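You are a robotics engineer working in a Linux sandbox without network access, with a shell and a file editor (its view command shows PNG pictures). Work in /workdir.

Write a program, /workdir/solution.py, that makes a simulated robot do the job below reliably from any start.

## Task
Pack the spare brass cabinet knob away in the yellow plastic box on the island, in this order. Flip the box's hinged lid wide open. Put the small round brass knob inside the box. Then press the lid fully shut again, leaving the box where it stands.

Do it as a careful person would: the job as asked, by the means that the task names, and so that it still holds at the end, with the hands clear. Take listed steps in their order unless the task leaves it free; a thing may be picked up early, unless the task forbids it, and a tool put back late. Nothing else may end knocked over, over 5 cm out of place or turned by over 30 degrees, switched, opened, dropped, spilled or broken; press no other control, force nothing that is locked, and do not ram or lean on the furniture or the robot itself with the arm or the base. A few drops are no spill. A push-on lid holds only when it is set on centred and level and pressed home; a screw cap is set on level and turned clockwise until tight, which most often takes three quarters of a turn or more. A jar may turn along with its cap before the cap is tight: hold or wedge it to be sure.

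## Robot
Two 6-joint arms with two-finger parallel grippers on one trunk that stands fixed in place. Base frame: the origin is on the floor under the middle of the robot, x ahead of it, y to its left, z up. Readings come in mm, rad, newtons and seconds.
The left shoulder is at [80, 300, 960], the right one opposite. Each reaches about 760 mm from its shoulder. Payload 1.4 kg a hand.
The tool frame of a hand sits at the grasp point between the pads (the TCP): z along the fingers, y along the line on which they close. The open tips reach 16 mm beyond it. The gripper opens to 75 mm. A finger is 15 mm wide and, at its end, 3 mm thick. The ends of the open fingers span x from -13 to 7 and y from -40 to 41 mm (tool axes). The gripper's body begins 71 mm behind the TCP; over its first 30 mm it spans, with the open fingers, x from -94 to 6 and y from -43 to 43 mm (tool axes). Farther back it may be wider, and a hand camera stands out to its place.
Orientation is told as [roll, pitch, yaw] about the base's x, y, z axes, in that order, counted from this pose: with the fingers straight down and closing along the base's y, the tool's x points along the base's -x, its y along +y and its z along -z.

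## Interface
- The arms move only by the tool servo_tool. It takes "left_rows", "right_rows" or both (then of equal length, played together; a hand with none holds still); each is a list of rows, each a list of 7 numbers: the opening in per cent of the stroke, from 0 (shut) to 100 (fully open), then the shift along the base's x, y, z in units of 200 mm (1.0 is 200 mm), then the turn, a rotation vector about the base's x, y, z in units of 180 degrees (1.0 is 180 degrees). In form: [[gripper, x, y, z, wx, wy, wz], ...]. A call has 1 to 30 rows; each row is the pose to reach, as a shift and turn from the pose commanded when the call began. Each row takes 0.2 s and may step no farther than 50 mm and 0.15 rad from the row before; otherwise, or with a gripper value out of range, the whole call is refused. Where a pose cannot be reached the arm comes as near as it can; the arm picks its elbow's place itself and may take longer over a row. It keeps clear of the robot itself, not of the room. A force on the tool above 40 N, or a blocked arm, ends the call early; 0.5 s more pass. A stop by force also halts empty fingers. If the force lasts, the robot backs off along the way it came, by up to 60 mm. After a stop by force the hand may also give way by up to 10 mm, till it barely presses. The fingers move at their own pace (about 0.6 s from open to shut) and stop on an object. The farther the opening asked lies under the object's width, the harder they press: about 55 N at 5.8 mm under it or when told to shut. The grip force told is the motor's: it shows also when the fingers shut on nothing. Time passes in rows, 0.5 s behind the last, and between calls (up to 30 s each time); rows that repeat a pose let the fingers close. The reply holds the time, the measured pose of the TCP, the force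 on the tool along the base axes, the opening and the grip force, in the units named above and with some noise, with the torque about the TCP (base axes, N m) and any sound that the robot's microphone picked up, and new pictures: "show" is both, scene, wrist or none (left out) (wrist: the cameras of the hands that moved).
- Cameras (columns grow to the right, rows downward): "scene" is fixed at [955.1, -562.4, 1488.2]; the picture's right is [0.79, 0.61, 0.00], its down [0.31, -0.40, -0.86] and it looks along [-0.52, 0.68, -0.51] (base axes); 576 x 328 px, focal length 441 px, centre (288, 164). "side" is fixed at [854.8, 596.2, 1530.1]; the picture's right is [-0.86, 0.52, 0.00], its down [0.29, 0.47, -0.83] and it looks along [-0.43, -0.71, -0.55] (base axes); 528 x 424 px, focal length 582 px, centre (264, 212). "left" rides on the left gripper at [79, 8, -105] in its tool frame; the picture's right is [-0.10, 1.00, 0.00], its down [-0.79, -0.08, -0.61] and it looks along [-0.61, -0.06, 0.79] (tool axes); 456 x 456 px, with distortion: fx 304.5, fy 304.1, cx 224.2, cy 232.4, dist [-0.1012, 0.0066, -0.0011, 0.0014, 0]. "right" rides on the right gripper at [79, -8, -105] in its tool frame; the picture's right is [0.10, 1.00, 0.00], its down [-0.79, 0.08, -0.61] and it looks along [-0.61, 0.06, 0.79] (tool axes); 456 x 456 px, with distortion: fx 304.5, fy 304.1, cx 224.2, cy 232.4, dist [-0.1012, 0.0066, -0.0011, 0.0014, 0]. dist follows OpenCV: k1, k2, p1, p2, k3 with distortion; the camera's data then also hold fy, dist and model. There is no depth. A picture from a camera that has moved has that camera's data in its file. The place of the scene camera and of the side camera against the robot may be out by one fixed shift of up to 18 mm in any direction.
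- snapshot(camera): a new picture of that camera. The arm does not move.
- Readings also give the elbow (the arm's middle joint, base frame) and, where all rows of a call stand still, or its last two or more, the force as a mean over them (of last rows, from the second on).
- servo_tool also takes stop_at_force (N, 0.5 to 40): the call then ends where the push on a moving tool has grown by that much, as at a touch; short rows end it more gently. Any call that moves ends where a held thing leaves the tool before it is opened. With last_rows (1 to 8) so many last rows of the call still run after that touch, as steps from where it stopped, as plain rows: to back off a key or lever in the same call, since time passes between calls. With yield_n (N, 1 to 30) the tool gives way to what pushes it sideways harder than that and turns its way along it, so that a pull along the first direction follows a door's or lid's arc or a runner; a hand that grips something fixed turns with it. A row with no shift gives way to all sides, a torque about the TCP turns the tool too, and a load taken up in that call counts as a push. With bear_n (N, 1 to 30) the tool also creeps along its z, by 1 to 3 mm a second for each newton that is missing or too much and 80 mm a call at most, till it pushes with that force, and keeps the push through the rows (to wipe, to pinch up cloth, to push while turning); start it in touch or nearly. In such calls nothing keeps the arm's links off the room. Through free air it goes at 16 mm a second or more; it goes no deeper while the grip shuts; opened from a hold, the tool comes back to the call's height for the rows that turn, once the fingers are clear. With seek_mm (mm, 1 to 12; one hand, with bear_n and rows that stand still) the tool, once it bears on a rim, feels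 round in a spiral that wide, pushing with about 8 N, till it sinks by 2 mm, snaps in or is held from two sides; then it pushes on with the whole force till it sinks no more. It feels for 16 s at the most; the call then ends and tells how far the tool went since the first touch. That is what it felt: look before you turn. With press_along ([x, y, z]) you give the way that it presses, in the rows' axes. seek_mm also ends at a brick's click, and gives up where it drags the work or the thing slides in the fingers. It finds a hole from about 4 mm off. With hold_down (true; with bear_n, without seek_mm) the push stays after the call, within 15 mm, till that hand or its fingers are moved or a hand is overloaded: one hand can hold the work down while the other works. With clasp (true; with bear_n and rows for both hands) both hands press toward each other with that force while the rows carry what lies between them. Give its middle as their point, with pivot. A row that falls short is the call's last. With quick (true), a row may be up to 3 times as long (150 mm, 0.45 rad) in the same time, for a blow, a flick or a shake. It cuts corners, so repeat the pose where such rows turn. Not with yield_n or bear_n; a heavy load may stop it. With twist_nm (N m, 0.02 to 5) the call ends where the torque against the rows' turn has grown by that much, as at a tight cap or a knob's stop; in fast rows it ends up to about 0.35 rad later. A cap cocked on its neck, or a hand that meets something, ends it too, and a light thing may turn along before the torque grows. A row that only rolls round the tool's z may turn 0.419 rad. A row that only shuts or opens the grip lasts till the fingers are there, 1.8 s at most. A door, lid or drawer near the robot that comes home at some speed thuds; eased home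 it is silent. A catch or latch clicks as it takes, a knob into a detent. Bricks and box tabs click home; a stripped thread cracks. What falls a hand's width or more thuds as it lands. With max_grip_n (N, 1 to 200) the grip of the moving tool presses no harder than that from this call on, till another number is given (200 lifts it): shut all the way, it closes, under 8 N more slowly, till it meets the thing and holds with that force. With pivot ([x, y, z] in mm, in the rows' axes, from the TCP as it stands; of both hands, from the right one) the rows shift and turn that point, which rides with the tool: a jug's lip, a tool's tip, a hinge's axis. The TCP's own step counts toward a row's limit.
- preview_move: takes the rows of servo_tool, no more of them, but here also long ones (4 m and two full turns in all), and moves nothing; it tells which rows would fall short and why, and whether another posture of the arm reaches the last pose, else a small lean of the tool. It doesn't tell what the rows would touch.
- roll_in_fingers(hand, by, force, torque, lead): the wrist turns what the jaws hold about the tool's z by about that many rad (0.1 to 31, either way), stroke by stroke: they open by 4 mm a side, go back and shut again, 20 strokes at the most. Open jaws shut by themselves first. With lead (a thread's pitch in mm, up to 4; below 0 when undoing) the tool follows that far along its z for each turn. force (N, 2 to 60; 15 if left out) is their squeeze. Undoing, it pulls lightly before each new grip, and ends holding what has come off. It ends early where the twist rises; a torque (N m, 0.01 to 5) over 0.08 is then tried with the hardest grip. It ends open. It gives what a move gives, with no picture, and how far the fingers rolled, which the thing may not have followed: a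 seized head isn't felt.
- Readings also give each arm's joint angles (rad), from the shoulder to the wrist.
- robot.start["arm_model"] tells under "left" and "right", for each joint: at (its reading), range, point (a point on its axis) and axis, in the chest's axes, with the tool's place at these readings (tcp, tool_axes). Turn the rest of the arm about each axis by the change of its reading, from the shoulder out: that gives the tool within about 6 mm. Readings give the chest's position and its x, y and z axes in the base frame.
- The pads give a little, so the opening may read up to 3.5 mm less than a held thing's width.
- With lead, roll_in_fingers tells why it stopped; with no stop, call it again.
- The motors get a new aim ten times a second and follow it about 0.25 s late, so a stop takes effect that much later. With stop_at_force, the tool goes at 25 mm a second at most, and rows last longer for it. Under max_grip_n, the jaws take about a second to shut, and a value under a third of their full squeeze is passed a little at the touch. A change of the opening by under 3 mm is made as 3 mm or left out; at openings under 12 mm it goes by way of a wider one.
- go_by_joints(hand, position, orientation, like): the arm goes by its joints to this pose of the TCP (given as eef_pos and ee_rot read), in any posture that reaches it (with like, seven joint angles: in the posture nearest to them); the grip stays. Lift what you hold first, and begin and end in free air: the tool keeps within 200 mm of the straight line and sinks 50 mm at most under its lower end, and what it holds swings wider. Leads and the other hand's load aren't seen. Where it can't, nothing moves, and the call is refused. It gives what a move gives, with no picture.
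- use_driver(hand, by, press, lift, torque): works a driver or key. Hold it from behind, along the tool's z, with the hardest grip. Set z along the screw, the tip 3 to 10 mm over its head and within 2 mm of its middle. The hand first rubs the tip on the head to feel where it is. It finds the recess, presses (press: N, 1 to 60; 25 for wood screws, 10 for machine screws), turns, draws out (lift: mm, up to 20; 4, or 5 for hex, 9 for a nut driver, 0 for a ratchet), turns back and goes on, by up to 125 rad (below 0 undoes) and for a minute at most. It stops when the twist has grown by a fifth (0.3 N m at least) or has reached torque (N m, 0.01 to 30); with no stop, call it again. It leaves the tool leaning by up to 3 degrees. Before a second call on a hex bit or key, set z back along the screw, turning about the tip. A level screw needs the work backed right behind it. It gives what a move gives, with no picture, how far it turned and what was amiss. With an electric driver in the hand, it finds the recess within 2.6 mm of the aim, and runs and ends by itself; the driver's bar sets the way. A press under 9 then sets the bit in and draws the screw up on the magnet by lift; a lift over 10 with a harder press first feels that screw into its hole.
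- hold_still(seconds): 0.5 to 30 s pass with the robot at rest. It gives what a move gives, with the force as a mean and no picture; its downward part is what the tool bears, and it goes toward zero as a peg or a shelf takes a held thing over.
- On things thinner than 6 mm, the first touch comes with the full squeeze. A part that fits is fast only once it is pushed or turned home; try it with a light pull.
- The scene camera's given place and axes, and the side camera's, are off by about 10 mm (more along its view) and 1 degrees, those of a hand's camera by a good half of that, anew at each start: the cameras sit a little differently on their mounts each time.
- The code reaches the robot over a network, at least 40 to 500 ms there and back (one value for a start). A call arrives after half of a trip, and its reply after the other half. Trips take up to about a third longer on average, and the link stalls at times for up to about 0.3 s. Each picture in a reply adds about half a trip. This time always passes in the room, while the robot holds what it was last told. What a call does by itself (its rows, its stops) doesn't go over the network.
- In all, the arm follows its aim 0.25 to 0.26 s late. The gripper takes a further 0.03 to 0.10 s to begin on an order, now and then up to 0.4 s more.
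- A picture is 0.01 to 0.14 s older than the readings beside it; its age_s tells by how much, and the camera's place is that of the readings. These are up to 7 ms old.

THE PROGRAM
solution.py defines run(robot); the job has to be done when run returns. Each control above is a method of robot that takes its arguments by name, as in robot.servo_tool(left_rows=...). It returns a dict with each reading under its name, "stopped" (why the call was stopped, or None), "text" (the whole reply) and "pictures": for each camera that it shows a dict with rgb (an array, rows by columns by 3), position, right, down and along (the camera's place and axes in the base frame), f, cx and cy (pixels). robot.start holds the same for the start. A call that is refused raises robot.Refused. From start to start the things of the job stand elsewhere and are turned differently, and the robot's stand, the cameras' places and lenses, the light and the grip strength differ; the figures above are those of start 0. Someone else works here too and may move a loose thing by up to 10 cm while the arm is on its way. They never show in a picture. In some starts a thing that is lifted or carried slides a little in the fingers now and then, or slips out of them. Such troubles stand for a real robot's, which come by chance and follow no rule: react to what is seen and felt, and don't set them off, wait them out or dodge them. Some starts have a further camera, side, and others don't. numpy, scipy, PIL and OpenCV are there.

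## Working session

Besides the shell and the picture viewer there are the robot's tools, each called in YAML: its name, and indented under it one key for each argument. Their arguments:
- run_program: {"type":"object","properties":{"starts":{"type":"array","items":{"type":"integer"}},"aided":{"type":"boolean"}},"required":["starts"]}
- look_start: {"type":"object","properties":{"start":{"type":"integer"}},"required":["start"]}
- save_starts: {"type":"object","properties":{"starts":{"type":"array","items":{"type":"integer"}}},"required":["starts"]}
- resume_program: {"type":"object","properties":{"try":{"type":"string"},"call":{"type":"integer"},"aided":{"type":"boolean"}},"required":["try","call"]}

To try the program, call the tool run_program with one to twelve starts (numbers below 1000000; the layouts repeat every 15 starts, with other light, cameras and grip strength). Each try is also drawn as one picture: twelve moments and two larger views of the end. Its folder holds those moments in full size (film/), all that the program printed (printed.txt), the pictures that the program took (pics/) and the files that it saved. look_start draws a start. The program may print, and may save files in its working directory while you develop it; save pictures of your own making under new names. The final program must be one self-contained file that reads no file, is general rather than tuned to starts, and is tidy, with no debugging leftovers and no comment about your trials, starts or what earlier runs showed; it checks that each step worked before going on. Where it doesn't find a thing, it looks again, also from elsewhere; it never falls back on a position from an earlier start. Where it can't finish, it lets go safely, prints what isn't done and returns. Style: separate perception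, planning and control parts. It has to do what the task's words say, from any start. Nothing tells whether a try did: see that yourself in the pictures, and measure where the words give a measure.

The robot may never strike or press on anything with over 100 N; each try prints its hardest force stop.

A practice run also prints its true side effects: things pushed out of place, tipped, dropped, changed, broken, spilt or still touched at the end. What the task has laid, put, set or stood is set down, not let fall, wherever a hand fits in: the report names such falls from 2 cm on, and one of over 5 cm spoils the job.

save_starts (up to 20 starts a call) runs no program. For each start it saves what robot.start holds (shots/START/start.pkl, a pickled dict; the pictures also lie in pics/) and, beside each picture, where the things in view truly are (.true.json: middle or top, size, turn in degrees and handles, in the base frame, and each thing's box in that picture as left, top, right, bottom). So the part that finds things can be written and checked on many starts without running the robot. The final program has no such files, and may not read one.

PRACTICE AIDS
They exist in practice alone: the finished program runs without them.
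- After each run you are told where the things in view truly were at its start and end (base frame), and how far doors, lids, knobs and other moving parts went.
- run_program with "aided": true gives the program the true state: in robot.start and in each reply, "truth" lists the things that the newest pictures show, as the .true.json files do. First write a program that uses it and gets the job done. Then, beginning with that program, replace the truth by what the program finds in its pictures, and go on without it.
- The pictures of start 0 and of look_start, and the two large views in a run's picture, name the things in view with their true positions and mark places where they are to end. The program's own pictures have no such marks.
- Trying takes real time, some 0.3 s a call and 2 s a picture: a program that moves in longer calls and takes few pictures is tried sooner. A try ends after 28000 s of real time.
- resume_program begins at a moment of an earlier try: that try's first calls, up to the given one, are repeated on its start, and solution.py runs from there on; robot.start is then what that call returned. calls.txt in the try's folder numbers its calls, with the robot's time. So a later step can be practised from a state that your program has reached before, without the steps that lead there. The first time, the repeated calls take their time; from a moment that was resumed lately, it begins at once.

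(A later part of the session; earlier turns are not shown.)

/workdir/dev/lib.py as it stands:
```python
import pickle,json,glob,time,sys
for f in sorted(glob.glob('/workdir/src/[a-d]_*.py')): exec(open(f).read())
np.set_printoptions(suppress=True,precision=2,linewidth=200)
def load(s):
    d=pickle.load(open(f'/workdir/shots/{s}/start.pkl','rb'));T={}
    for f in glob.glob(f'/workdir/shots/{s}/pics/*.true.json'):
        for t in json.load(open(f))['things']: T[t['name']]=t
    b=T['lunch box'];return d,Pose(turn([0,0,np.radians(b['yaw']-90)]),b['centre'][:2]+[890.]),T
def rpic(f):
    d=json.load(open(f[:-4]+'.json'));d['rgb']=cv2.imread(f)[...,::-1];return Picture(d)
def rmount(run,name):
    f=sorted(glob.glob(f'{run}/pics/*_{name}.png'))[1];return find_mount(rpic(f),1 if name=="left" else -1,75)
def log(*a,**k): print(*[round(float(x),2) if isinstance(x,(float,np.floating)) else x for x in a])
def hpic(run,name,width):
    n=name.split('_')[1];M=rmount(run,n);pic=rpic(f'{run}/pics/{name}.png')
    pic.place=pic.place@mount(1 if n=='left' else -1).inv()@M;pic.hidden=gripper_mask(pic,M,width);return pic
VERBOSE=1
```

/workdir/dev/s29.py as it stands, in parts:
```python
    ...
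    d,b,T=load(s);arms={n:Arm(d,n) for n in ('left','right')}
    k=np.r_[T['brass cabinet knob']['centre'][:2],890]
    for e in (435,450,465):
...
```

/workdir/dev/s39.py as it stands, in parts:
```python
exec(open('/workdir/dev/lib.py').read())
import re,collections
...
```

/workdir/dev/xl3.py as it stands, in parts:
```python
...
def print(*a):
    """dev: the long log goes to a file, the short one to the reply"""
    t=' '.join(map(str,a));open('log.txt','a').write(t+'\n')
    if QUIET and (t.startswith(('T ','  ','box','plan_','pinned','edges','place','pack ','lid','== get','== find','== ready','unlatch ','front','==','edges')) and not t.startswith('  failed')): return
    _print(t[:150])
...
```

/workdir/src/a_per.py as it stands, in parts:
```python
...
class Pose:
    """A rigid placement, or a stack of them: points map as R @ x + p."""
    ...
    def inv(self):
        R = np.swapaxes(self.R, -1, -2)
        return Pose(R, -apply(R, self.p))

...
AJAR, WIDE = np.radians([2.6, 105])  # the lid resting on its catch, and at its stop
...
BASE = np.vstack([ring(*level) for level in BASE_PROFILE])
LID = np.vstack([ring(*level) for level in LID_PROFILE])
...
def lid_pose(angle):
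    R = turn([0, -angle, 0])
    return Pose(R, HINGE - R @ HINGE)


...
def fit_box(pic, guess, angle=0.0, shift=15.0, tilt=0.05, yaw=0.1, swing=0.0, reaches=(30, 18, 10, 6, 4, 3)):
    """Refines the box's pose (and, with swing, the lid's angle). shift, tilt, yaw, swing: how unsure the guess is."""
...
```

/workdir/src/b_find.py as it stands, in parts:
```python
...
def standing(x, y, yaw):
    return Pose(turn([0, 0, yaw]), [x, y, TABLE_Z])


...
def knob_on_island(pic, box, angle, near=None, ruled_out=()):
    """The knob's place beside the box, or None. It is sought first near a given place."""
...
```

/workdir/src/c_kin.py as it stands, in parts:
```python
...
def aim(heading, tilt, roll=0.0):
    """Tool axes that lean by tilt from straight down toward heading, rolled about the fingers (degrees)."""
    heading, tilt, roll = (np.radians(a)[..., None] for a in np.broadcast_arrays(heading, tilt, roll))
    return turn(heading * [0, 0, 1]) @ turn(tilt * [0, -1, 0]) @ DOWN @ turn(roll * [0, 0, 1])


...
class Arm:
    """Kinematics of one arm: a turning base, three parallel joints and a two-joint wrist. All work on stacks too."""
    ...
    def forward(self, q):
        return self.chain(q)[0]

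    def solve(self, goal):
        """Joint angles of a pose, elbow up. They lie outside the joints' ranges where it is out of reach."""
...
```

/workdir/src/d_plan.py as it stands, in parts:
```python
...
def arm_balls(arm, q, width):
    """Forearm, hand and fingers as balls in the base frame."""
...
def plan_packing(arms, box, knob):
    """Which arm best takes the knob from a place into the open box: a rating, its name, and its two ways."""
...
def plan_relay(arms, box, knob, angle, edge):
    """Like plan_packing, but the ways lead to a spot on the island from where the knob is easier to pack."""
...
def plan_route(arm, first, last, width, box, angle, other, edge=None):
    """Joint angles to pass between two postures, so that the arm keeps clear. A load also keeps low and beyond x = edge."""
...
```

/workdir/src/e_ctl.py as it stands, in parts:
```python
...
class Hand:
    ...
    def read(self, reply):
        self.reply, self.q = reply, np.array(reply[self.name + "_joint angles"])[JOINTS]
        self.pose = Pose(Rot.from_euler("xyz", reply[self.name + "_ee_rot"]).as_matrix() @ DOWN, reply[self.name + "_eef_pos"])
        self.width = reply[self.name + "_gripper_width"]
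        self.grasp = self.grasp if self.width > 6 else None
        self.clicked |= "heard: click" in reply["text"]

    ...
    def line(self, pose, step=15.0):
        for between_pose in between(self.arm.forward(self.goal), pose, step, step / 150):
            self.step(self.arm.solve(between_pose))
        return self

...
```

View /workdir/dev/m.png

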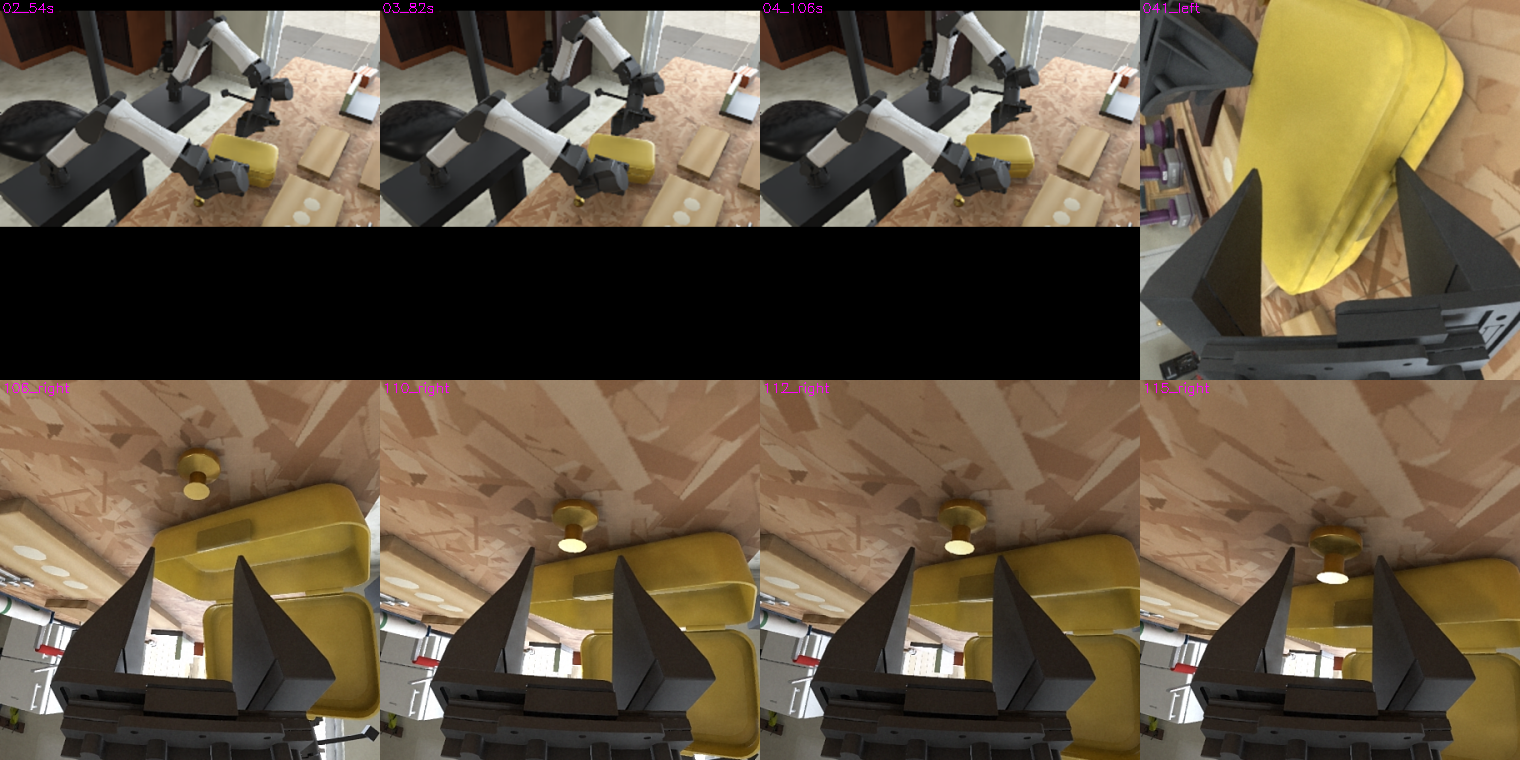

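```bash
cd /workdir && cat > dev/s40.py <<'E'
exec(open('/workdir/dev/lib.py').read())
VERBOSE=0
E={0:450,7:450,13:450,5:400,9:400,14:400}
from multiprocessing import Pool
def one(s):
    d,b,T=load(s);arms={n:Arm(d,n) for n in ('left','right')};e=E.get(s,350)
    k=np.r_[T['brass cabinet knob']['centre'][:2],890];out=[]
    def route(name,pk,pl,ang):
        arm=arms[name];o=arms['left' if name=='right' else 'right']
        ob=arm_balls(o,o.solve(Pose(aim(12*o.side,15),[335,355*o.side,1030])),75)
        q0,q1=arm.solve(b@pk.poses[0]),arm.solve(b@pl.poses[0])
        r=[q0]+plan_route(arm,q0,q1,0,b,ang,ob,e+95)
        path=np.vstack([np.linspace(a,c,15) for a,c in zip(r,r[1:])]);out.append((name,arm.forward(path)@pk.point))
    dr=plan_packing(arms,b,b.inv()@k)
    if dr[0]<1:
        r=plan_relay(arms,b,b.inv()@k,0,e);route(r[1],r[2],r[3],0);k=b@r[3].places[-1];dr=plan_packing(arms,b,b.inv()@k)
    route(dr[1],dr[2],dr[3],WIDE)
    return b.R,b.p,e,out
with Pool(2) as p: O=p.map(one,range(15))
ims=[]
for s,(R,P,e,out) in enumerate(O):
    b=Pose(R,P);im=np.full((300,240,3),255,np.uint8);px=lambda X:np.c_[(X[:,0]-300)*.45,150-X[:,1]*.4].astype(np.int32)
    for X,c in ((b@BASE,(0,180,180)),(b@lid_pose(WIDE)@LID,(0,120,255))): cv2.polylines(im,[cv2.convexHull(px(X))],True,c)
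    cv2.line(im,(int((e-300)*.45),0),(int((e-300)*.45),300),(0,0,0));t=f'{s}'
    for n,X in out:
        for p_,z in zip(px(X),X[:,2]-890): cv2.circle(im,tuple(int(v) for v in p_),2,(255,0,0) if z<75 else (0,160,0) if z<130 else (0,0,255),-1)
        t+=f' {n[0]} h{X[:,2].max()-890:.0f} e{X[:,0].min()-e:.0f}'
    cv2.putText(im,t,(2,12),0,.4,(0,0,0));ims.append(im)
cv2.imwrite('dev/m.png',np.vstack([np.hstack(ims[i:i+5]) for i in range(0,15,5)]))
E
python3 dev/s40.py
cat > dev/s41.py <<'E'
exec(open('/workdir/dev/lib.py').read())
run='runs/074_start83';b=standing(453,-7,np.radians(21-90));k=np.array([490,-121,890.])
for n in ('106_right','110_right','112_right','115_right'):
    pic=hpic(run,n,48);f=fit_box(pic,b,WIDE)
    print(n,knob_on_island(pic,b,WIDE,k))
E
python3 dev/s41.py
```

```text
  knob fit 0.09 0.09 [ 485.6  -131.78  890.91] 1.0 32
106_right [ 485.73 -131.76  890.7 ]
  knob fit 1.05 0.69 [ 471.91 -175.65  950.27] -0.98 21
110_right [ 473.21 -176.03  923.12]
  knob fit 1.46 0.59 [ 480.4  -157.41  938.4 ] -0.37 20
112_right [ 478.83 -163.74  915.99]
  knob fit 0.28 0.28 [ 492.59 -112.8   874.27] 1.0 32
115_right [ 492.78 -112.54  873.77]
```

View /workdir/dev/m.png

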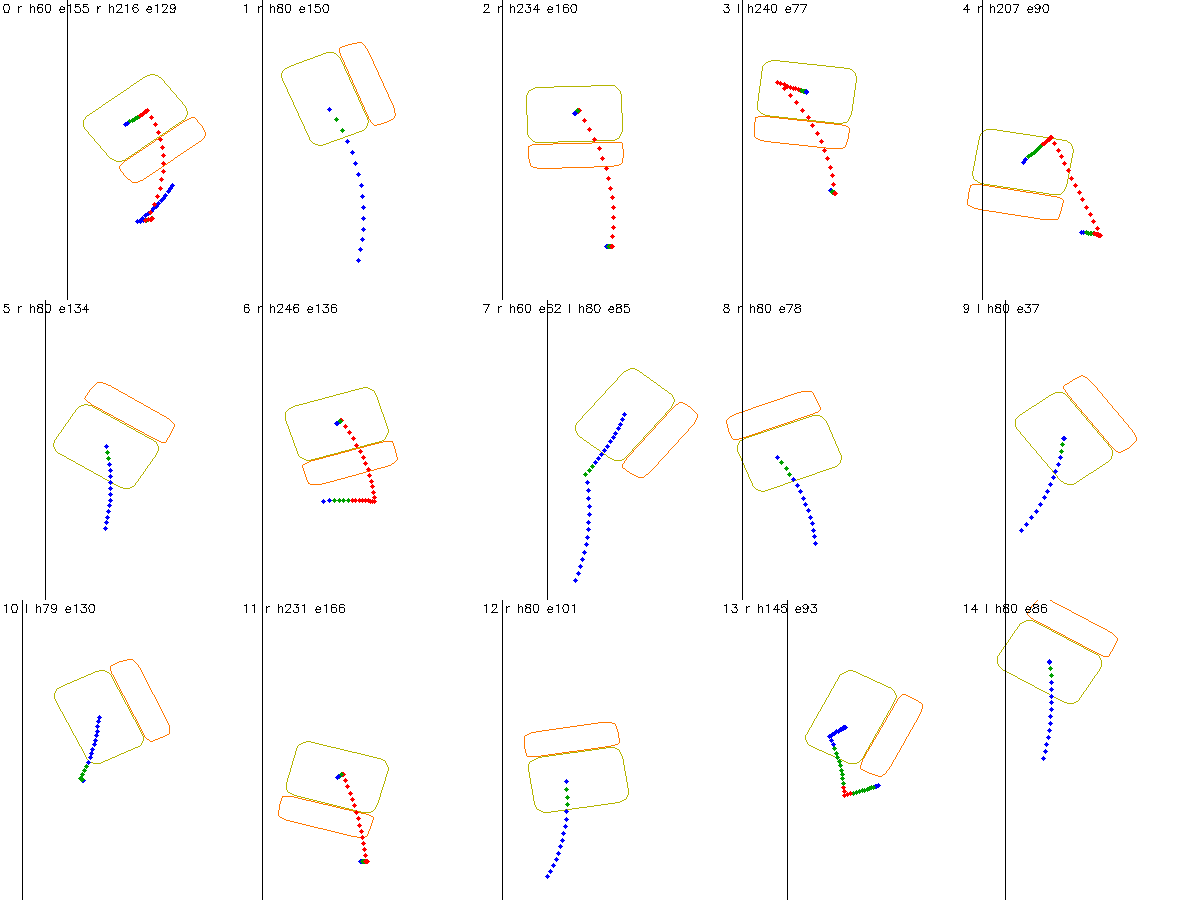

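```bash
cd /workdir; wc -l src/*.py; cat src/f_job.py
```

```text
   363 src/a_per.py
   258 src/b_find.py
    92 src/c_kin.py
   450 src/d_plan.py
   145 src/e_ctl.py
   652 src/f_job.py
  1960 total


# ----------------------------------------------------------------------------------------------------------------
# The job
# ----------------------------------------------------------------------------------------------------------------

ATTEMPTS = 8


class Failed(Exception):
    """A step did not work."""


def need(value, trouble):
    """Hands on a step's result, or fails if there is none."""
    if value is None or (np.isscalar(value) and not value):
        raise Failed(trouble)
    return value


class Job:
    """What is known of the box and the knob, and the steps of the job. Each hand keeps the box's pose as it sees it."""

    def __init__(self, robot):
        self.robot, self.attempt = robot, 0
        self.hands = {name: Hand(robot, name) for name in ("left", "right")}
        self.hands["left"].partner, self.hands["right"].partner = self.hands["right"], self.hands["left"]
        self.arms = {name: hand.arm for name, hand in self.hands.items()}
        self.fixed = [name for name in ("scene", "side") if name in robot.start["pictures"]]
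        self.troubles = Failed, Stopped, robot.Refused, ValueError, cv2.error
        self.box, self.angle, self.sure_of_front, self.edge = None, 0.0, 0.0, None
        self.watched, self.home = None, None  # the box as the scene camera saw it last, and before it was first touched
        self.knob, self.inside, self.origin, self.no_knob_at = None, None, None, []
        self.packed, self.pressed = False, False
        self.poor_views = []  # places from where a hand's camera didn't show what was looked for

    # Moving

    def play(self):
        play(list(self.hands.values()))

    def obstacle(self, hand):
        return arm_balls(hand.partner.arm, hand.partner.goal, hand.partner.opening)

    def go(self, hand, q, opening=None):
        """Moves an arm through free air to a posture. A held knob goes slowly and stays over the island."""
        hand.opening = hand.opening if opening is None else opening
        q = hand.arm.well_within(need(q, "no posture gives the view"))
        if np.abs(q - hand.goal).max() > 1e-3:
            for via in plan_route(hand.arm, hand.goal, q, hand.opening, hand.box, self.angle, self.obstacle(hand),
                                  self.edge + 95 if hand.grasp else None):
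                hand.swing(via, 0.6 if hand.grasp else 1)
            self.play()
        if not hand.wrist_stopped() and (hand.adrift or norm(hand.pose.p - hand.arm.forward(hand.goal).p) > 35):
            log('REALIGN', hand.name, hand.adrift, hand.pose.p - hand.arm.forward(hand.goal).p)
            hand.realign()

    def reach(self, hand, pose, opening=None):
        """Moves an arm through free air to a pose in the box frame."""
        self.go(hand, hand.arm.solve(hand.box @ pose), opening)

    def move(self, hand, *poses, step=4.0, within=None):
        """Takes a hand straight through poses in the box frame."""
        for pose in poses:
            hand.line(hand.box @ pose, step)
        self.play()
        if within:
            hand.settle(within)

    def back_off(self, hand, by=40):
        """Takes the load off a hand and draws it back along its fingers, or straight up if they are down beside or in the box."""
        pose = hand.arm.forward(hand.goal)
        tips = hand.box.inv() @ pose @ [0, 0, 16]
        low = tips[2] < 55 and (self.angle > 1 or outside_wall(tips) > 35)
        hand.push((0, 0, 0), (0, 0, 0), 4 * hand.load.any())
        hand.line(pose.shifted([0, 0, 70] if low else [0, 0, 15] - by * pose.R[:, 2]), 7)
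        self.play()

    def rest(self, *hands):
        for hand in hands or self.hands.values():
            self.go(hand, hand.rest)

    def recover(self):
        """Gets both hands clear after a step has failed; a held knob goes back to where it was taken."""
        for hand in self.hands.values():
            for action in (self.put_back, self.put_down) if hand.grasp else ():
                with contextlib.suppress(*self.troubles):
                    action(hand)
        for action in (self.back_off, self.rest):
            for hand in self.hands.values():
                with contextlib.suppress(*self.troubles):
                    if np.abs(hand.goal - hand.rest).max() > 0.1:
                        action(hand)

    def choose(self, planner):
        """The hand for a way, and the way; the other hand gets its turn after failures."""
        ways = [(hand, planner(hand.arm, hand.box)) for hand in self.hands.values()]
        ways = sorted((pair for pair in ways if pair[1]), key=lambda pair: -pair[1].rating)
        hand, way = ways[self.attempt // 2 % len(need(ways or None, "no arm reaches the lid"))]
        log(planner.__name__, hand.name, way.rating)
        self.rest(hand.partner)
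        return hand, way

    # Looking

    def put_box(self, box):
        self.box = levelled(box)
        for hand in self.hands.values():
            hand.box = self.box

    def look(self, hand):
        pic, other = hand.look(), hand.partner
        P, r = arm_cover(other.arm, other.q, other.width)
        pic.hide(hand.box @ other.box.inv() @ P, r)
        return pic

    def overviews(self):
        """Pictures of the island: from the fixed cameras, and then, as long as more are wanted, from the hands."""
        self.rest()
        for name in self.fixed:
            pic = Picture(self.robot.snapshot(camera=name)["pictures"][name])
            for hand in self.hands.values():
                pic.hide(*arm_cover(hand.arm, hand.q, hand.width))
            yield pic
        for hand in list(self.hands.values())[::-1]:
            self.rest(hand.partner)
            for heading in (5, -25, -50):
                self.go(hand, plan_lookout(hand.arm, heading * hand.arm.side), OPEN)
                yield self.look(hand)

    def glance(self, place):
        """Has the nearer hand look toward a place from high up."""
        hand = self.hands["left" if place[1] > 0 else "right"]
        self.rest(hand.partner)
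        self.go(hand, plan_lookout(hand.arm, np.degrees(np.arctan2(*(place - hand.arm.points[0])[1::-1]))), OPEN)
        return self.look(hand)

    def weigh_front(self, pic, box):
        """Adds what a picture tells of which side is the front, and gives the box's pose the likelier way round."""
        before = self.sure_of_front * np.sign(self.box.R[:, 0] @ box.R[:, 0]) if self.box else -0.15 * box.R[0, 0]
        votes = 2.0 if self.angle > 1 else before + front_vote(pic, box)
        self.sure_of_front = min(abs(votes), 2.0)
        return box if votes >= 0 else box @ HALF_TURN

    def take_fit(self, fit):
        self.angle = WIDE if fit.angle > 1 else min(self.angle, AJAR)
        self.put_box(self.weigh_front(fit.pic, fit.pose))
        log_box('box', self.box, self.hands['left'], fit.support, fit.count, self.sure_of_front, self.angle)

    def anchor(self, pic):
        """Corrects a picture's place so that the box in it stands where it is known to be; tells whether that worked."""
        far = dict(tilt=0.015, reaches=(18, 10, 6, 4, 3)) if norm(pic.place.p - self.box.p) > FAR else {}
        fit = best_fit([fit_box(pic, self.box, self.angle, **far)])
        if fit and fit.support > 0.6:
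            pic.place = self.box @ fit.pose.inv() @ pic.place
            return True

    def find_box(self):
        """Looks for the box anywhere on the island, and then once more from the nearer hand."""
        fits = []
        for pic in self.overviews():
            fits.append(locate_box(pic, self.box))
            if fits[-1] and fits[-1].support > 0.68:
                break
        self.take_fit(need(best_fit(fits), "the box is not to be seen"))
        self.watched = levelled(fits[0].pose) if len(fits) == 1 else None
        closer = locate_box(self.glance(self.box.p), self.box)
        if closer and closer.support > 0.6:
            self.take_fit(closer)
        self.find_front()

    def take_pose(self, hand, pose):
        """Takes over the box's pose as a hand has seen it; the other hand learns of a large change."""
        hand.box = facing_like(pose, hand.box)
        if norm((hand.box.p - self.box.p)[:2]) > 20 and not hand.partner.load.any():
            self.box = hand.partner.box = levelled(hand.box)
            self.watched = None

    def seen(self, pic, found, trouble):
        """Hands on what was found in a picture, or fails and notes the view as a poor one."""
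        self.poor_views += [pic.place.p] * (found is None)
        return need(found, trouble)

    def see_box(self, hand, near=False):
        """Fits the box anew in a picture of this hand's camera. A poor fit from close by leaves the last one standing."""
        pic = self.look(hand)
        fit = fit_box(pic, hand.box, self.angle, **(dict(tilt=0.02, yaw=0.04) if near else {}))
        if not near and not (fit and fit.support > 0.72):
            fit = best_fit([fit, search_box(pic, self.angle)])
        log_fit(hand, fit)
        if plausible(fit) or not (near and (self.attempt > 2 or (fit and fit.support > 0.3))):
            self.take_pose(hand, self.seen(pic, best_fit([fit]), "the box is not where it was").pose)
        return pic

    def view(self, hand, work, targets, opening, steep=0.45):
        """Takes a hand's camera to where it sees points of the box frame, in a posture near that of its work."""
        q = plan_view(hand.arm, hand.box @ work, opening, hand.box, self.angle, self.obstacle(hand), targets, steep, self.poor_views)
        self.go(hand, q, opening)

    def see_lid(self, hand, work, target):
        """Looks from the front whether the lid is shut, ajar or wide open."""
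        self.view(hand, work, target, OPEN)
        pic = self.look(hand)
        fit = self.seen(pic, locate_box(pic, hand.box), "the box is not where it was")
        log_fit(hand, fit)
        self.take_pose(hand, fit.pose)
        gap = gap_width(pic, hand.box)
        log('lid', np.degrees(fit.angle), gap, H=hand)
        self.angle = WIDE if fit.angle > 1 else min(self.angle, AJAR) if gap is None else 0.0 if gap < SHUT_GAP else AJAR
        return fit

    def find_front(self):
        """Looks at the box's long sides from close by, until it is clear which of them has the catch."""
        for box in (self.box, self.box @ HALF_TURN):
            for hand in sorted(self.hands.values(), key=lambda hand: norm(box @ [200, 0, 0] - hand.arm.points[0])):
                way = self.sure_of_front < 0.6 and plan_opening(hand.arm, box)
                if way:
                    self.rest(hand.partner)
                    self.view(hand, hand.box.inv() @ box @ way.poses[0], hand.box.inv() @ box @ FRONT, OPEN)
                    self.put_box(self.weigh_front(self.see_box(hand), hand.box))
                    log_box('front', self.box, hand, self.sure_of_front)

    def check_front(self, hand, pic):
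        if self.weigh_front(pic, hand.box) is not hand.box:
            self.put_box(hand.box @ HALF_TURN)
            raise Failed("the catch is on the box's other side")

    def look_inside(self):
        """Looks steeply into the open box for the knob, with one hand after the other."""
        for hand in sorted(self.hands.values(), key=lambda hand: norm(self.box.p - hand.arm.points[0])):
            picking = plan_picking(hand.arm, self.box, np.zeros(3), WIDE)
            if picking:
                self.rest(hand.partner)
                self.view(hand, picking.poses[0], [0, 0, 10], OPEN, steep=0.8)
                place = knob_in_box(self.see_box(hand), hand.box)
                if place is not None:
                    return place

    def find_knob(self):
        """Looks for the knob on the island and in the box, and tells whether it is found."""
        self.knob = self.inside = None
        for k, pic in enumerate(self.overviews()):
            self.anchor(pic)
            self.knob = knob_on_island(pic, self.box, self.angle, ruled_out=self.no_knob_at)
            if self.knob is None and k == len(self.fixed) - 1 and self.angle > 1:
                self.inside = self.look_inside()
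            if self.knob is not None or self.inside is not None:
                return True
        self.no_knob_at = []

    def see_knob(self, hand):
        """Places the knob anew from a picture of this hand's camera, and tells how far that is from where it was thought."""
        pic, expected = self.look(hand), self.knob
        self.knob = knob_on_island(pic, hand.box, self.angle, expected)
        self.no_knob_at += [expected] * (self.knob is None)
        return norm(self.seen(pic, self.knob, "the knob is not where it was") - expected)

    def knob_place(self):
        """The knob's place in the box frame."""
        return self.inside if self.knob is None else (self.box.inv() @ self.knob) * [1, 1, 0]

    # The steps

    def get_ready(self):
        """Raises both hands, and finds how their cameras sit and where the island begins."""
        for hand in self.hands.values():
            hand.line(hand.pose.shifted([-20, 0, 50]), 25).line(hand.arm.forward(hand.rest), 30)
        self.play()
        pics = [hand.look() for hand in self.hands.values()]
        for hand, pic in zip(self.hands.values(), pics):
            hand.camera = find_mount(pic, hand.arm.side, hand.width)
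            pic.place, pic.hidden = hand.pose @ hand.camera, gripper_mask(pic, hand.camera, hand.width)
        self.edge = find_edge(pics)
        log('edges', self.edge)

    def slide_box(self, goal):
        """Takes the shut box lightly between both hands, slides it to a pose and looks where it has got to."""
        move, self.home = self.box.inv() @ goal, self.home or self.watched
        pairs = list(zip(self.hands.values(), need(plan_sliding(self.arms, self.box, move), "the arms don't reach round the box")))
        self.rest()
        for hand, way in pairs:
            self.view(hand, way.poses[0], [0, 0, 40], OPEN)
            self.see_box(hand)
            self.reach(hand, way.poses[0], 0)
            self.move(hand, way.poses[1], step=10, within=2)
        for hand, way in pairs:
            hand.point, squeeze = way.point, 6 * unit(way.places[2] - way.places[1])
            hand.line(hand.box @ way.poses[2], 4).push(squeeze, (0, 0, 0), 4)
            for part in between(Pose(), move, 4, 0.04):
                pose = hand.box @ holding(way.poses[2].R, way.point, part @ way.places[2])
                hand.step(hand.arm.solve(pose), np.r_[hand.box.R @ part.R @ squeeze, 0, 0, 0])
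        for _ in range(3):
            self.play()
            tips = np.array([hand.pose @ way.point for hand, way in pairs]) * [1, 1, 0]
            lags = np.array([hand.box @ way.places[3] for hand, way in pairs]) * [1, 1, 0] - tips
            across = unit(tips[0] - tips[1])
            log('   lags', *(lags - np.outer([0.5, -0.5], across) * ((lags[0] - lags[1]) @ across)), H=hand)
< truncated lines 306-356 >
..., hand.box.inv() @ hand.pose @ hand.point - backstop.pose @ hand.point, H=hand)

    def land_pry(self, hand, side, aside):
        """Sets the fingertip's corner against the lid just over the seam, checked by the hand's camera; gives the pry."""
        pry = need(plan_pry(hand.arm, hand.box, side)[1], "the arm doesn't reach the catch")
        self.reach(hand, pry.pose([18, 0, 8]))
        self.see_box(hand, near=True)
        pry = plan_pry(hand.arm, hand.box, side)[1] or pry
        self.move(hand, pry.pose([9, 0, 4]), within=2)
        self.see_box(hand, near=True)
        hand.point, wanted, trim = pry.corner, np.array([0, side * aside, 2]), np.zeros(3)
        for slack in np.linspace(0, 1, 7):
            self.move(hand, pry.pose(wanted + trim + [2.5, 0, 0]), within=0.7)
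            hand.line(hand.box @ pry.pose(wanted + trim), 2).push([-3.5, 0, 0], (0, 0, 0), 3)
            self.play()
            fit = fit_box(self.look(hand), hand.box, tilt=0.02, yaw=0.04)
            miss = fit.pose.inv() @ hand.pose @ pry.corner - pry.seat - wanted if fit and fit.support > 0.45 else np.zeros(3)
            log('  miss', miss * [1, pry.side, 1], pry.dips[-1], pry.yaws[-1], H=hand)
            if abs(miss[1]) < 1.3 + slack and abs(miss[2]) < 1.8 + slack:
                return pry
            trim -= 0.6 * np.clip(miss, -4, 4) * [0, 1, 1]
            hand.push((0, 0, 0), (0, 0, 0), 2)

    def twist_pry(self, front, back, pry, backstop, push):
        """Squeezes the box between the hands and twists the fingertip up under the lip, all in one call."""
        first = front.box.inv() @ front.arm.forward(front.goal) @ pry.corner - pry.seat
        front.push(push * np.array([-1, -backstop.skew, -0.19]), (0, 0, 0), 6)
        back.push(*backstop.load(push - 2, 10), 6).wait(13)
        for dip in np.linspace(pry.dips[-1], pry.dips[0], 13)[1:]:
            front.step(front.arm.solve(front.box @ pry.pose(first - [0, 0, np.interp(dip, [-10, 10], [1, 0])], dip)))
        front.wait(1).push([-3, 0, 0], (0, 0, 0), 6)
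        back.push(*backstop.load(1.5, 8), 6)
        self.play()

    def unlatch(self):
        """One hand holds the box from behind while the other pries the lid off its catch."""
        ways = need(plan_unlatching(self.arms, self.box) or None, "the arms don't reach the catch")
        ways = [way for way in ways if way[0] > ways[0][0] - 1]
        _, name, pry, backstop = ways[self.attempt // 2 % len(ways)]
        log('unlatch', name, pry.side, pry.tilts[3], pry.yaws[3], backstop.opening)
        front = self.hands[name]
        back = front.partner
        self.rest(front)
        self.view(back, backstop.pose, [-20, 0, 45], 30)
        self.check_front(back, self.see_box(back))
        backstop = need(plan_backstop(back.arm, back.box, pry, front.arm)[1], "the arm doesn't reach behind the box")
        self.hold_box(back, backstop)
        front.box = self.box
        self.view(front, pry.pose(), FRONT, OPEN)
        self.check_front(front, self.see_box(front))
        for push, aside in ((19, 0), (22, -0.7), (25, 0.7)):
            landed = self.land_pry(front, pry.side, aside)
            if landed:
                pry = landed
                self.twist_pry(front, back, pry, backstop, push + min(self.attempt, 3))
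            front.push((0, 0, 0), (0, 0, 0), 2).line(front.arm.forward(front.goal).shifted(front.box.R @ [20, 0, 8]), 4)
            self.play()
            self.reach(front, pry.pose([32, 0, 4], dip=pry.dips[-1] - 8))
            gap = gap_width(self.see_box(front, near=True), front.box)
            log('pried', push, gap, H=front)
            need(gap is not None, "the seam can't be seen")
            if gap > SHUT_GAP:
                self.angle = AJAR
                break
        back.opening += 6
        back.push((0, 0, 0), (0, 0, 0), 4).line(back.box @ backstop.pose.shifted(backstop.AWAY * 1.5), 5)
        self.play()
        self.rest(back)
        need(self.angle > 0, "the catch holds")

    def swing_open(self):
        """Lifts the unlatched lid over its dead point."""
        hand, way = self.choose(plan_opening)
        self.see_lid(hand, way.poses[0], [45, 0, 45])
        if self.angle == AJAR:
            way = need(plan_opening(hand.arm, hand.box), "the arm doesn't reach the lip")
            self.reach(hand, way.poses[0])
            hand.settle(2)
            self.see_box(hand, near=True)
            self.move(hand, *way.poses[:6], step=3)
            log('  lifted', H=hand)
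            self.move(hand, *way.poses[6:], step=10)
            log('  swung', H=hand)
            self.angle = WIDE
            self.back_off(hand, 90)
            fit = self.see_lid(hand, way.poses[0], [-30, 0, 70])
            if fit.angle < np.radians(92):
                raise Failed("the lid is not wide open")

    def open_lid(self):
        if self.attempt and self.angle == 0:
            self.ready_box()
        if self.is_shut() if self.attempt else self.angle == 0:
            self.unlatch()
        self.swing_open()
        need(self.angle == WIDE, "the lid is still latched")

    def come_down(self, hand, way, into_box):
        self.reach(hand, way.poses[0])
        if into_box:
            self.see_box(hand, near=True)
        self.move(hand, *way.poses[:-1], step=7, within=2)
        self.move(hand, way.poses[-1], step=7)

    def close_in(self, hand, picking):
        """Brings the fingers down round the knob on the island, guided by the hand's camera; gives the way taken."""
        self.view(hand, picking.poses[0], hand.box.inv() @ self.knob, KNOB_GAP)
        self.see_knob(hand)
        for _ in range(3):
            box = levelled(hand.box, self.knob[2])
            picking = need(plan_picking(hand.arm, box, box.inv() @ self.knob, self.angle), "the arm doesn't reach the knob")
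            self.go(hand, hand.arm.solve(box @ picking.poses[0]))
            if self.see_knob(hand) < 15:
                break
        for above, within, far in ((18, 6, 30), (0, 3, 15)):
            for _ in range(3):
                hand.line(holding(box.R @ picking.poses[0].R, picking.point, self.knob + [0, 0, above]), 7)
                self.play()
                hand.settle(2)
                if self.see_knob(hand) > far:
                    raise Failed("the knob has moved")
                log('  at knob', hand.pose @ picking.point - self.knob, H=hand)
                if norm(hand.pose @ picking.point - self.knob - [0, 0, above]) < within:
                    break
        return picking

    def grip(self, hand):
        """Shuts the fingers on the knob. If they have met its flared head instead of its foot, they take it a little higher."""
        hand.wait(5, opening=0)
        self.play()
        log('  grip', hand.width, H=hand)
        if 19.5 < hand.width < 29.5:
            hand.wait(3, opening=KNOB_GAP).line(hand.arm.forward(hand.goal).shifted([0, 0, 4]), 2).wait(5, opening=0)
            self.play()
            log('  regrip', hand.width, H=hand)
        if not 8 < hand.width < 36:
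            hand.wait(3, opening=KNOB_GAP)
            self.play()
            raise Failed("the fingers missed the knob")

    def pick_knob(self, hand, picking):
        """Takes the knob by its foot and lifts it."""
        self.rest(hand.partner)
        self.view(hand, picking.poses[0], [-20, 0, 50], KNOB_GAP)
        self.see_box(hand)
        if self.inside is None:
            picking = self.close_in(hand, picking)
        else:
            self.come_down(hand, picking, True)
        self.knob, self.inside, self.packed = None, None, False
        self.grip(hand)
        self.origin, hand.grasp = hand.pose @ picking.point, picking
        hand.line(hand.arm.forward(hand.goal).shifted([0, 0, CARRY]), 10)
        self.play()

    def set_down(self, hand, spots):
        """Carries the knob to the best of these spots of the box frame and lets go of it there."""
        grasp, into_box = need(hand.grasp, "the knob has slipped out"), outside_wall(spots[0]) < 0
        way = need(plan_placing(hand.arm, hand.box, grasp, spots, self.angle), "the arm doesn't reach the place")
        log('place', way.rating)
        self.come_down(hand, way, into_box)
        log('  down', hand.width, H=hand)
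        need(hand.grasp, "the knob has slipped out")
        hand.wait(4, opening=max(hand.width + 14, 35))
        hand.grasp, self.packed, self.knob = None, into_box, None if into_box else hand.box @ way.places[-1]
        self.play()
        self.move(hand, way.poses[0], step=10)

    def put_back(self, hand):
        self.set_down(hand, hand.box.inv() @ self.origin[None])

    def put_down(self, hand):
        """Lowers a knob that is still held onto whatever is under it, and lets go."""
        if hand.grasp:
            above = (hand.pose @ hand.grasp.point)[2] - self.origin[2]
            with contextlib.suppress(Stopped):
                hand.line(hand.pose.shifted([0, 0, -above]), 5).play(stop_at_force=12)
            hand.wait(4, opening=KNOB_GAP).grasp = None
            self.play()

    def ready_knob(self):
        """Finds the knob, and sets it nearer if it can't well be taken from where it lies into the open box."""
        if self.knob is None and self.inside is None:
            need(self.find_knob(), "the knob is not to be seen")
        if self.inside is not None:
            return
        pic = self.glance(self.knob)
        anchored, seen = self.anchor(pic), knob_on_island(pic, self.box, self.angle, self.knob)
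        if seen is not None:
            seen = on_level(pic, pic.pixels(pic.place.inv() @ seen), TABLE_Z)
            self.knob = seen if anchored or norm(seen - self.knob) > 50 else self.knob
        log('  closer', self.knob, seen, anchored)
        direct = plan_packing(self.arms, self.box, self.knob_place())[0]
        if direct < 1:
            rating, name, picking, placing = plan_relay(self.arms, self.box, self.knob_place(), self.angle, self.edge)
            log('relay', direct, rating, name)
            if rating > direct + 0.3:
                hand, spot = self.hands[name], self.box @ placing.places[-1]
                self.pick_knob(hand, picking)
                self.set_down(hand, hand.box.inv() @ np.r_[spot[:2], self.origin[2]][None])
                self.see_knob(hand)

    def pack_knob(self):
        """Sets the knob on the open box's floor. One that has fallen in is set down anew, if the fingers fit round it."""
        if self.angle < 1:
            self.ready_knob()
            self.open_lid()
        if self.packed and not (self.find_knob() and self.inside is None):
            return
        self.ready_knob()
        plans = [plan_packing({name: arm}, self.box, self.knob_place()) for name, arm in self.arms.items()]
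        worse, better = sorted(plans, key=lambda plan: plan[0])
        _, name, picking, _ = worse if self.attempt in (3, 5) and worse[0] > 0.5 else better
        if self.inside is not None and (not name or self.attempt > 5):
            return
        if not name:
            if plan_relay(self.arms, self.box, self.knob_place(), AJAR, self.edge)[1]:
                self.tip_lid()
            else:
                self.no_knob_at, self.knob = self.no_knob_at + [self.knob], None
            raise Failed("no arm reaches the knob while the lid is open")
        hand = self.hands[name]
        log('pack', name, picking.rating)
        self.pick_knob(hand, picking)
        self.set_down(hand, FLOOR_SPOTS)
        if knob_in_box(self.look(hand), hand.box) is None:
            need(self.look_inside(), "the knob is not to be seen in the box")

    def tip_lid(self):
        """Draws the open lid over its dead point, from where it sinks onto its catch."""
        hand, way = self.choose(plan_closing)
        self.view(hand, way.poses[0], [-65, 0, 80], OPEN)
        self.see_box(hand)
        way = need(plan_closing(hand.arm, hand.box), "the arm doesn't reach behind the lid")
        self.reach(hand, way.poses[0], 0)
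        self.heard_click()
        self.move(hand, *way.poses[1:], step=7)
        log('  tipped', H=hand)
        self.back_off(hand, 60)

    def heard_click(self):
        """Whether there has been a click since this was last asked."""
        heard = any(hand.clicked for hand in self.hands.values())
        for hand in self.hands.values():
            hand.clicked = False
        return heard

    def press_lid(self):
        """Presses the lid's front down, harder each time, until the catch has clicked."""
        hand, way = self.choose(plan_pressing)
        self.see_lid(hand, way.poses[0], [20, 0, 50])
        need(self.angle < 1, "the lid has stayed open")
        way = need(plan_pressing(hand.arm, hand.box), "the arm doesn't reach the lid's front")
        self.reach(hand, way.poses[0], 0)
        self.move(hand, way.poses[1].shifted([0, 0, 3]))
        hand.point, self.angle, self.pressed = way.point, AJAR, True
        for force in (12, 17, 22, 27, 32, 36):
            hand.push([0, 0, -force], (0, 0, 0), 8).wait(3).push((0, 0, 0), (0, 0, 0), 6)
            self.play()
            log('  press', force, np.array(hand.reply[hand.name + '_wrist_force']), H=hand)
            if self.heard_click():
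                self.angle = 0.0
                break
        self.move(hand, way.poses[0], step=8)

    def is_shut(self):
        hand, way = self.choose(plan_opening)
        self.see_lid(hand, way.poses[0], [45, 0, 45])
        return self.angle == 0

    def shut_lid(self):
        if self.angle == WIDE:
            self.tip_lid()
        if not (self.pressed and self.is_shut()):
            self.press_lid()
            need(self.is_shut(), "the lid is not latched")
        self.rest()

    def keep_trying(self, step):
        """Runs a step until it works, getting clear and looking afresh after each failure."""
        self.poor_views = []
        for self.attempt in range(ATTEMPTS):
            try:
                if self.attempt and self.box:
                    self.find_box()
                step()
                return True
            except self.troubles as trouble:
                print(f"{step.__name__}: {trouble}")
                log('  failed', H=self.hands['left'])
                self.recover()
        return False


def run(robot):
    job = Job(robot)
    steps = [(job.get_ready, "raising the hands"), (job.find_box, "finding the box"), (job.ready_box, "reaching the box"),
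             (job.ready_knob, "finding the knob"), (job.open_lid, "opening the lid"), (job.pack_knob, "putting the knob in"),
             (job.shut_lid, "shutting the lid"), (job.restore_box, "leaving the box in its place")]
    for k, (step, _) in enumerate(steps):
        if not job.keep_trying(step):
            print("Not done:", ", ".join(words for _, words in steps[k:]))
            return
        log('==', step.__name__, job.hands['left'].reply['t'])
    print("Done: the knob is in the box and the lid is latched.")
```

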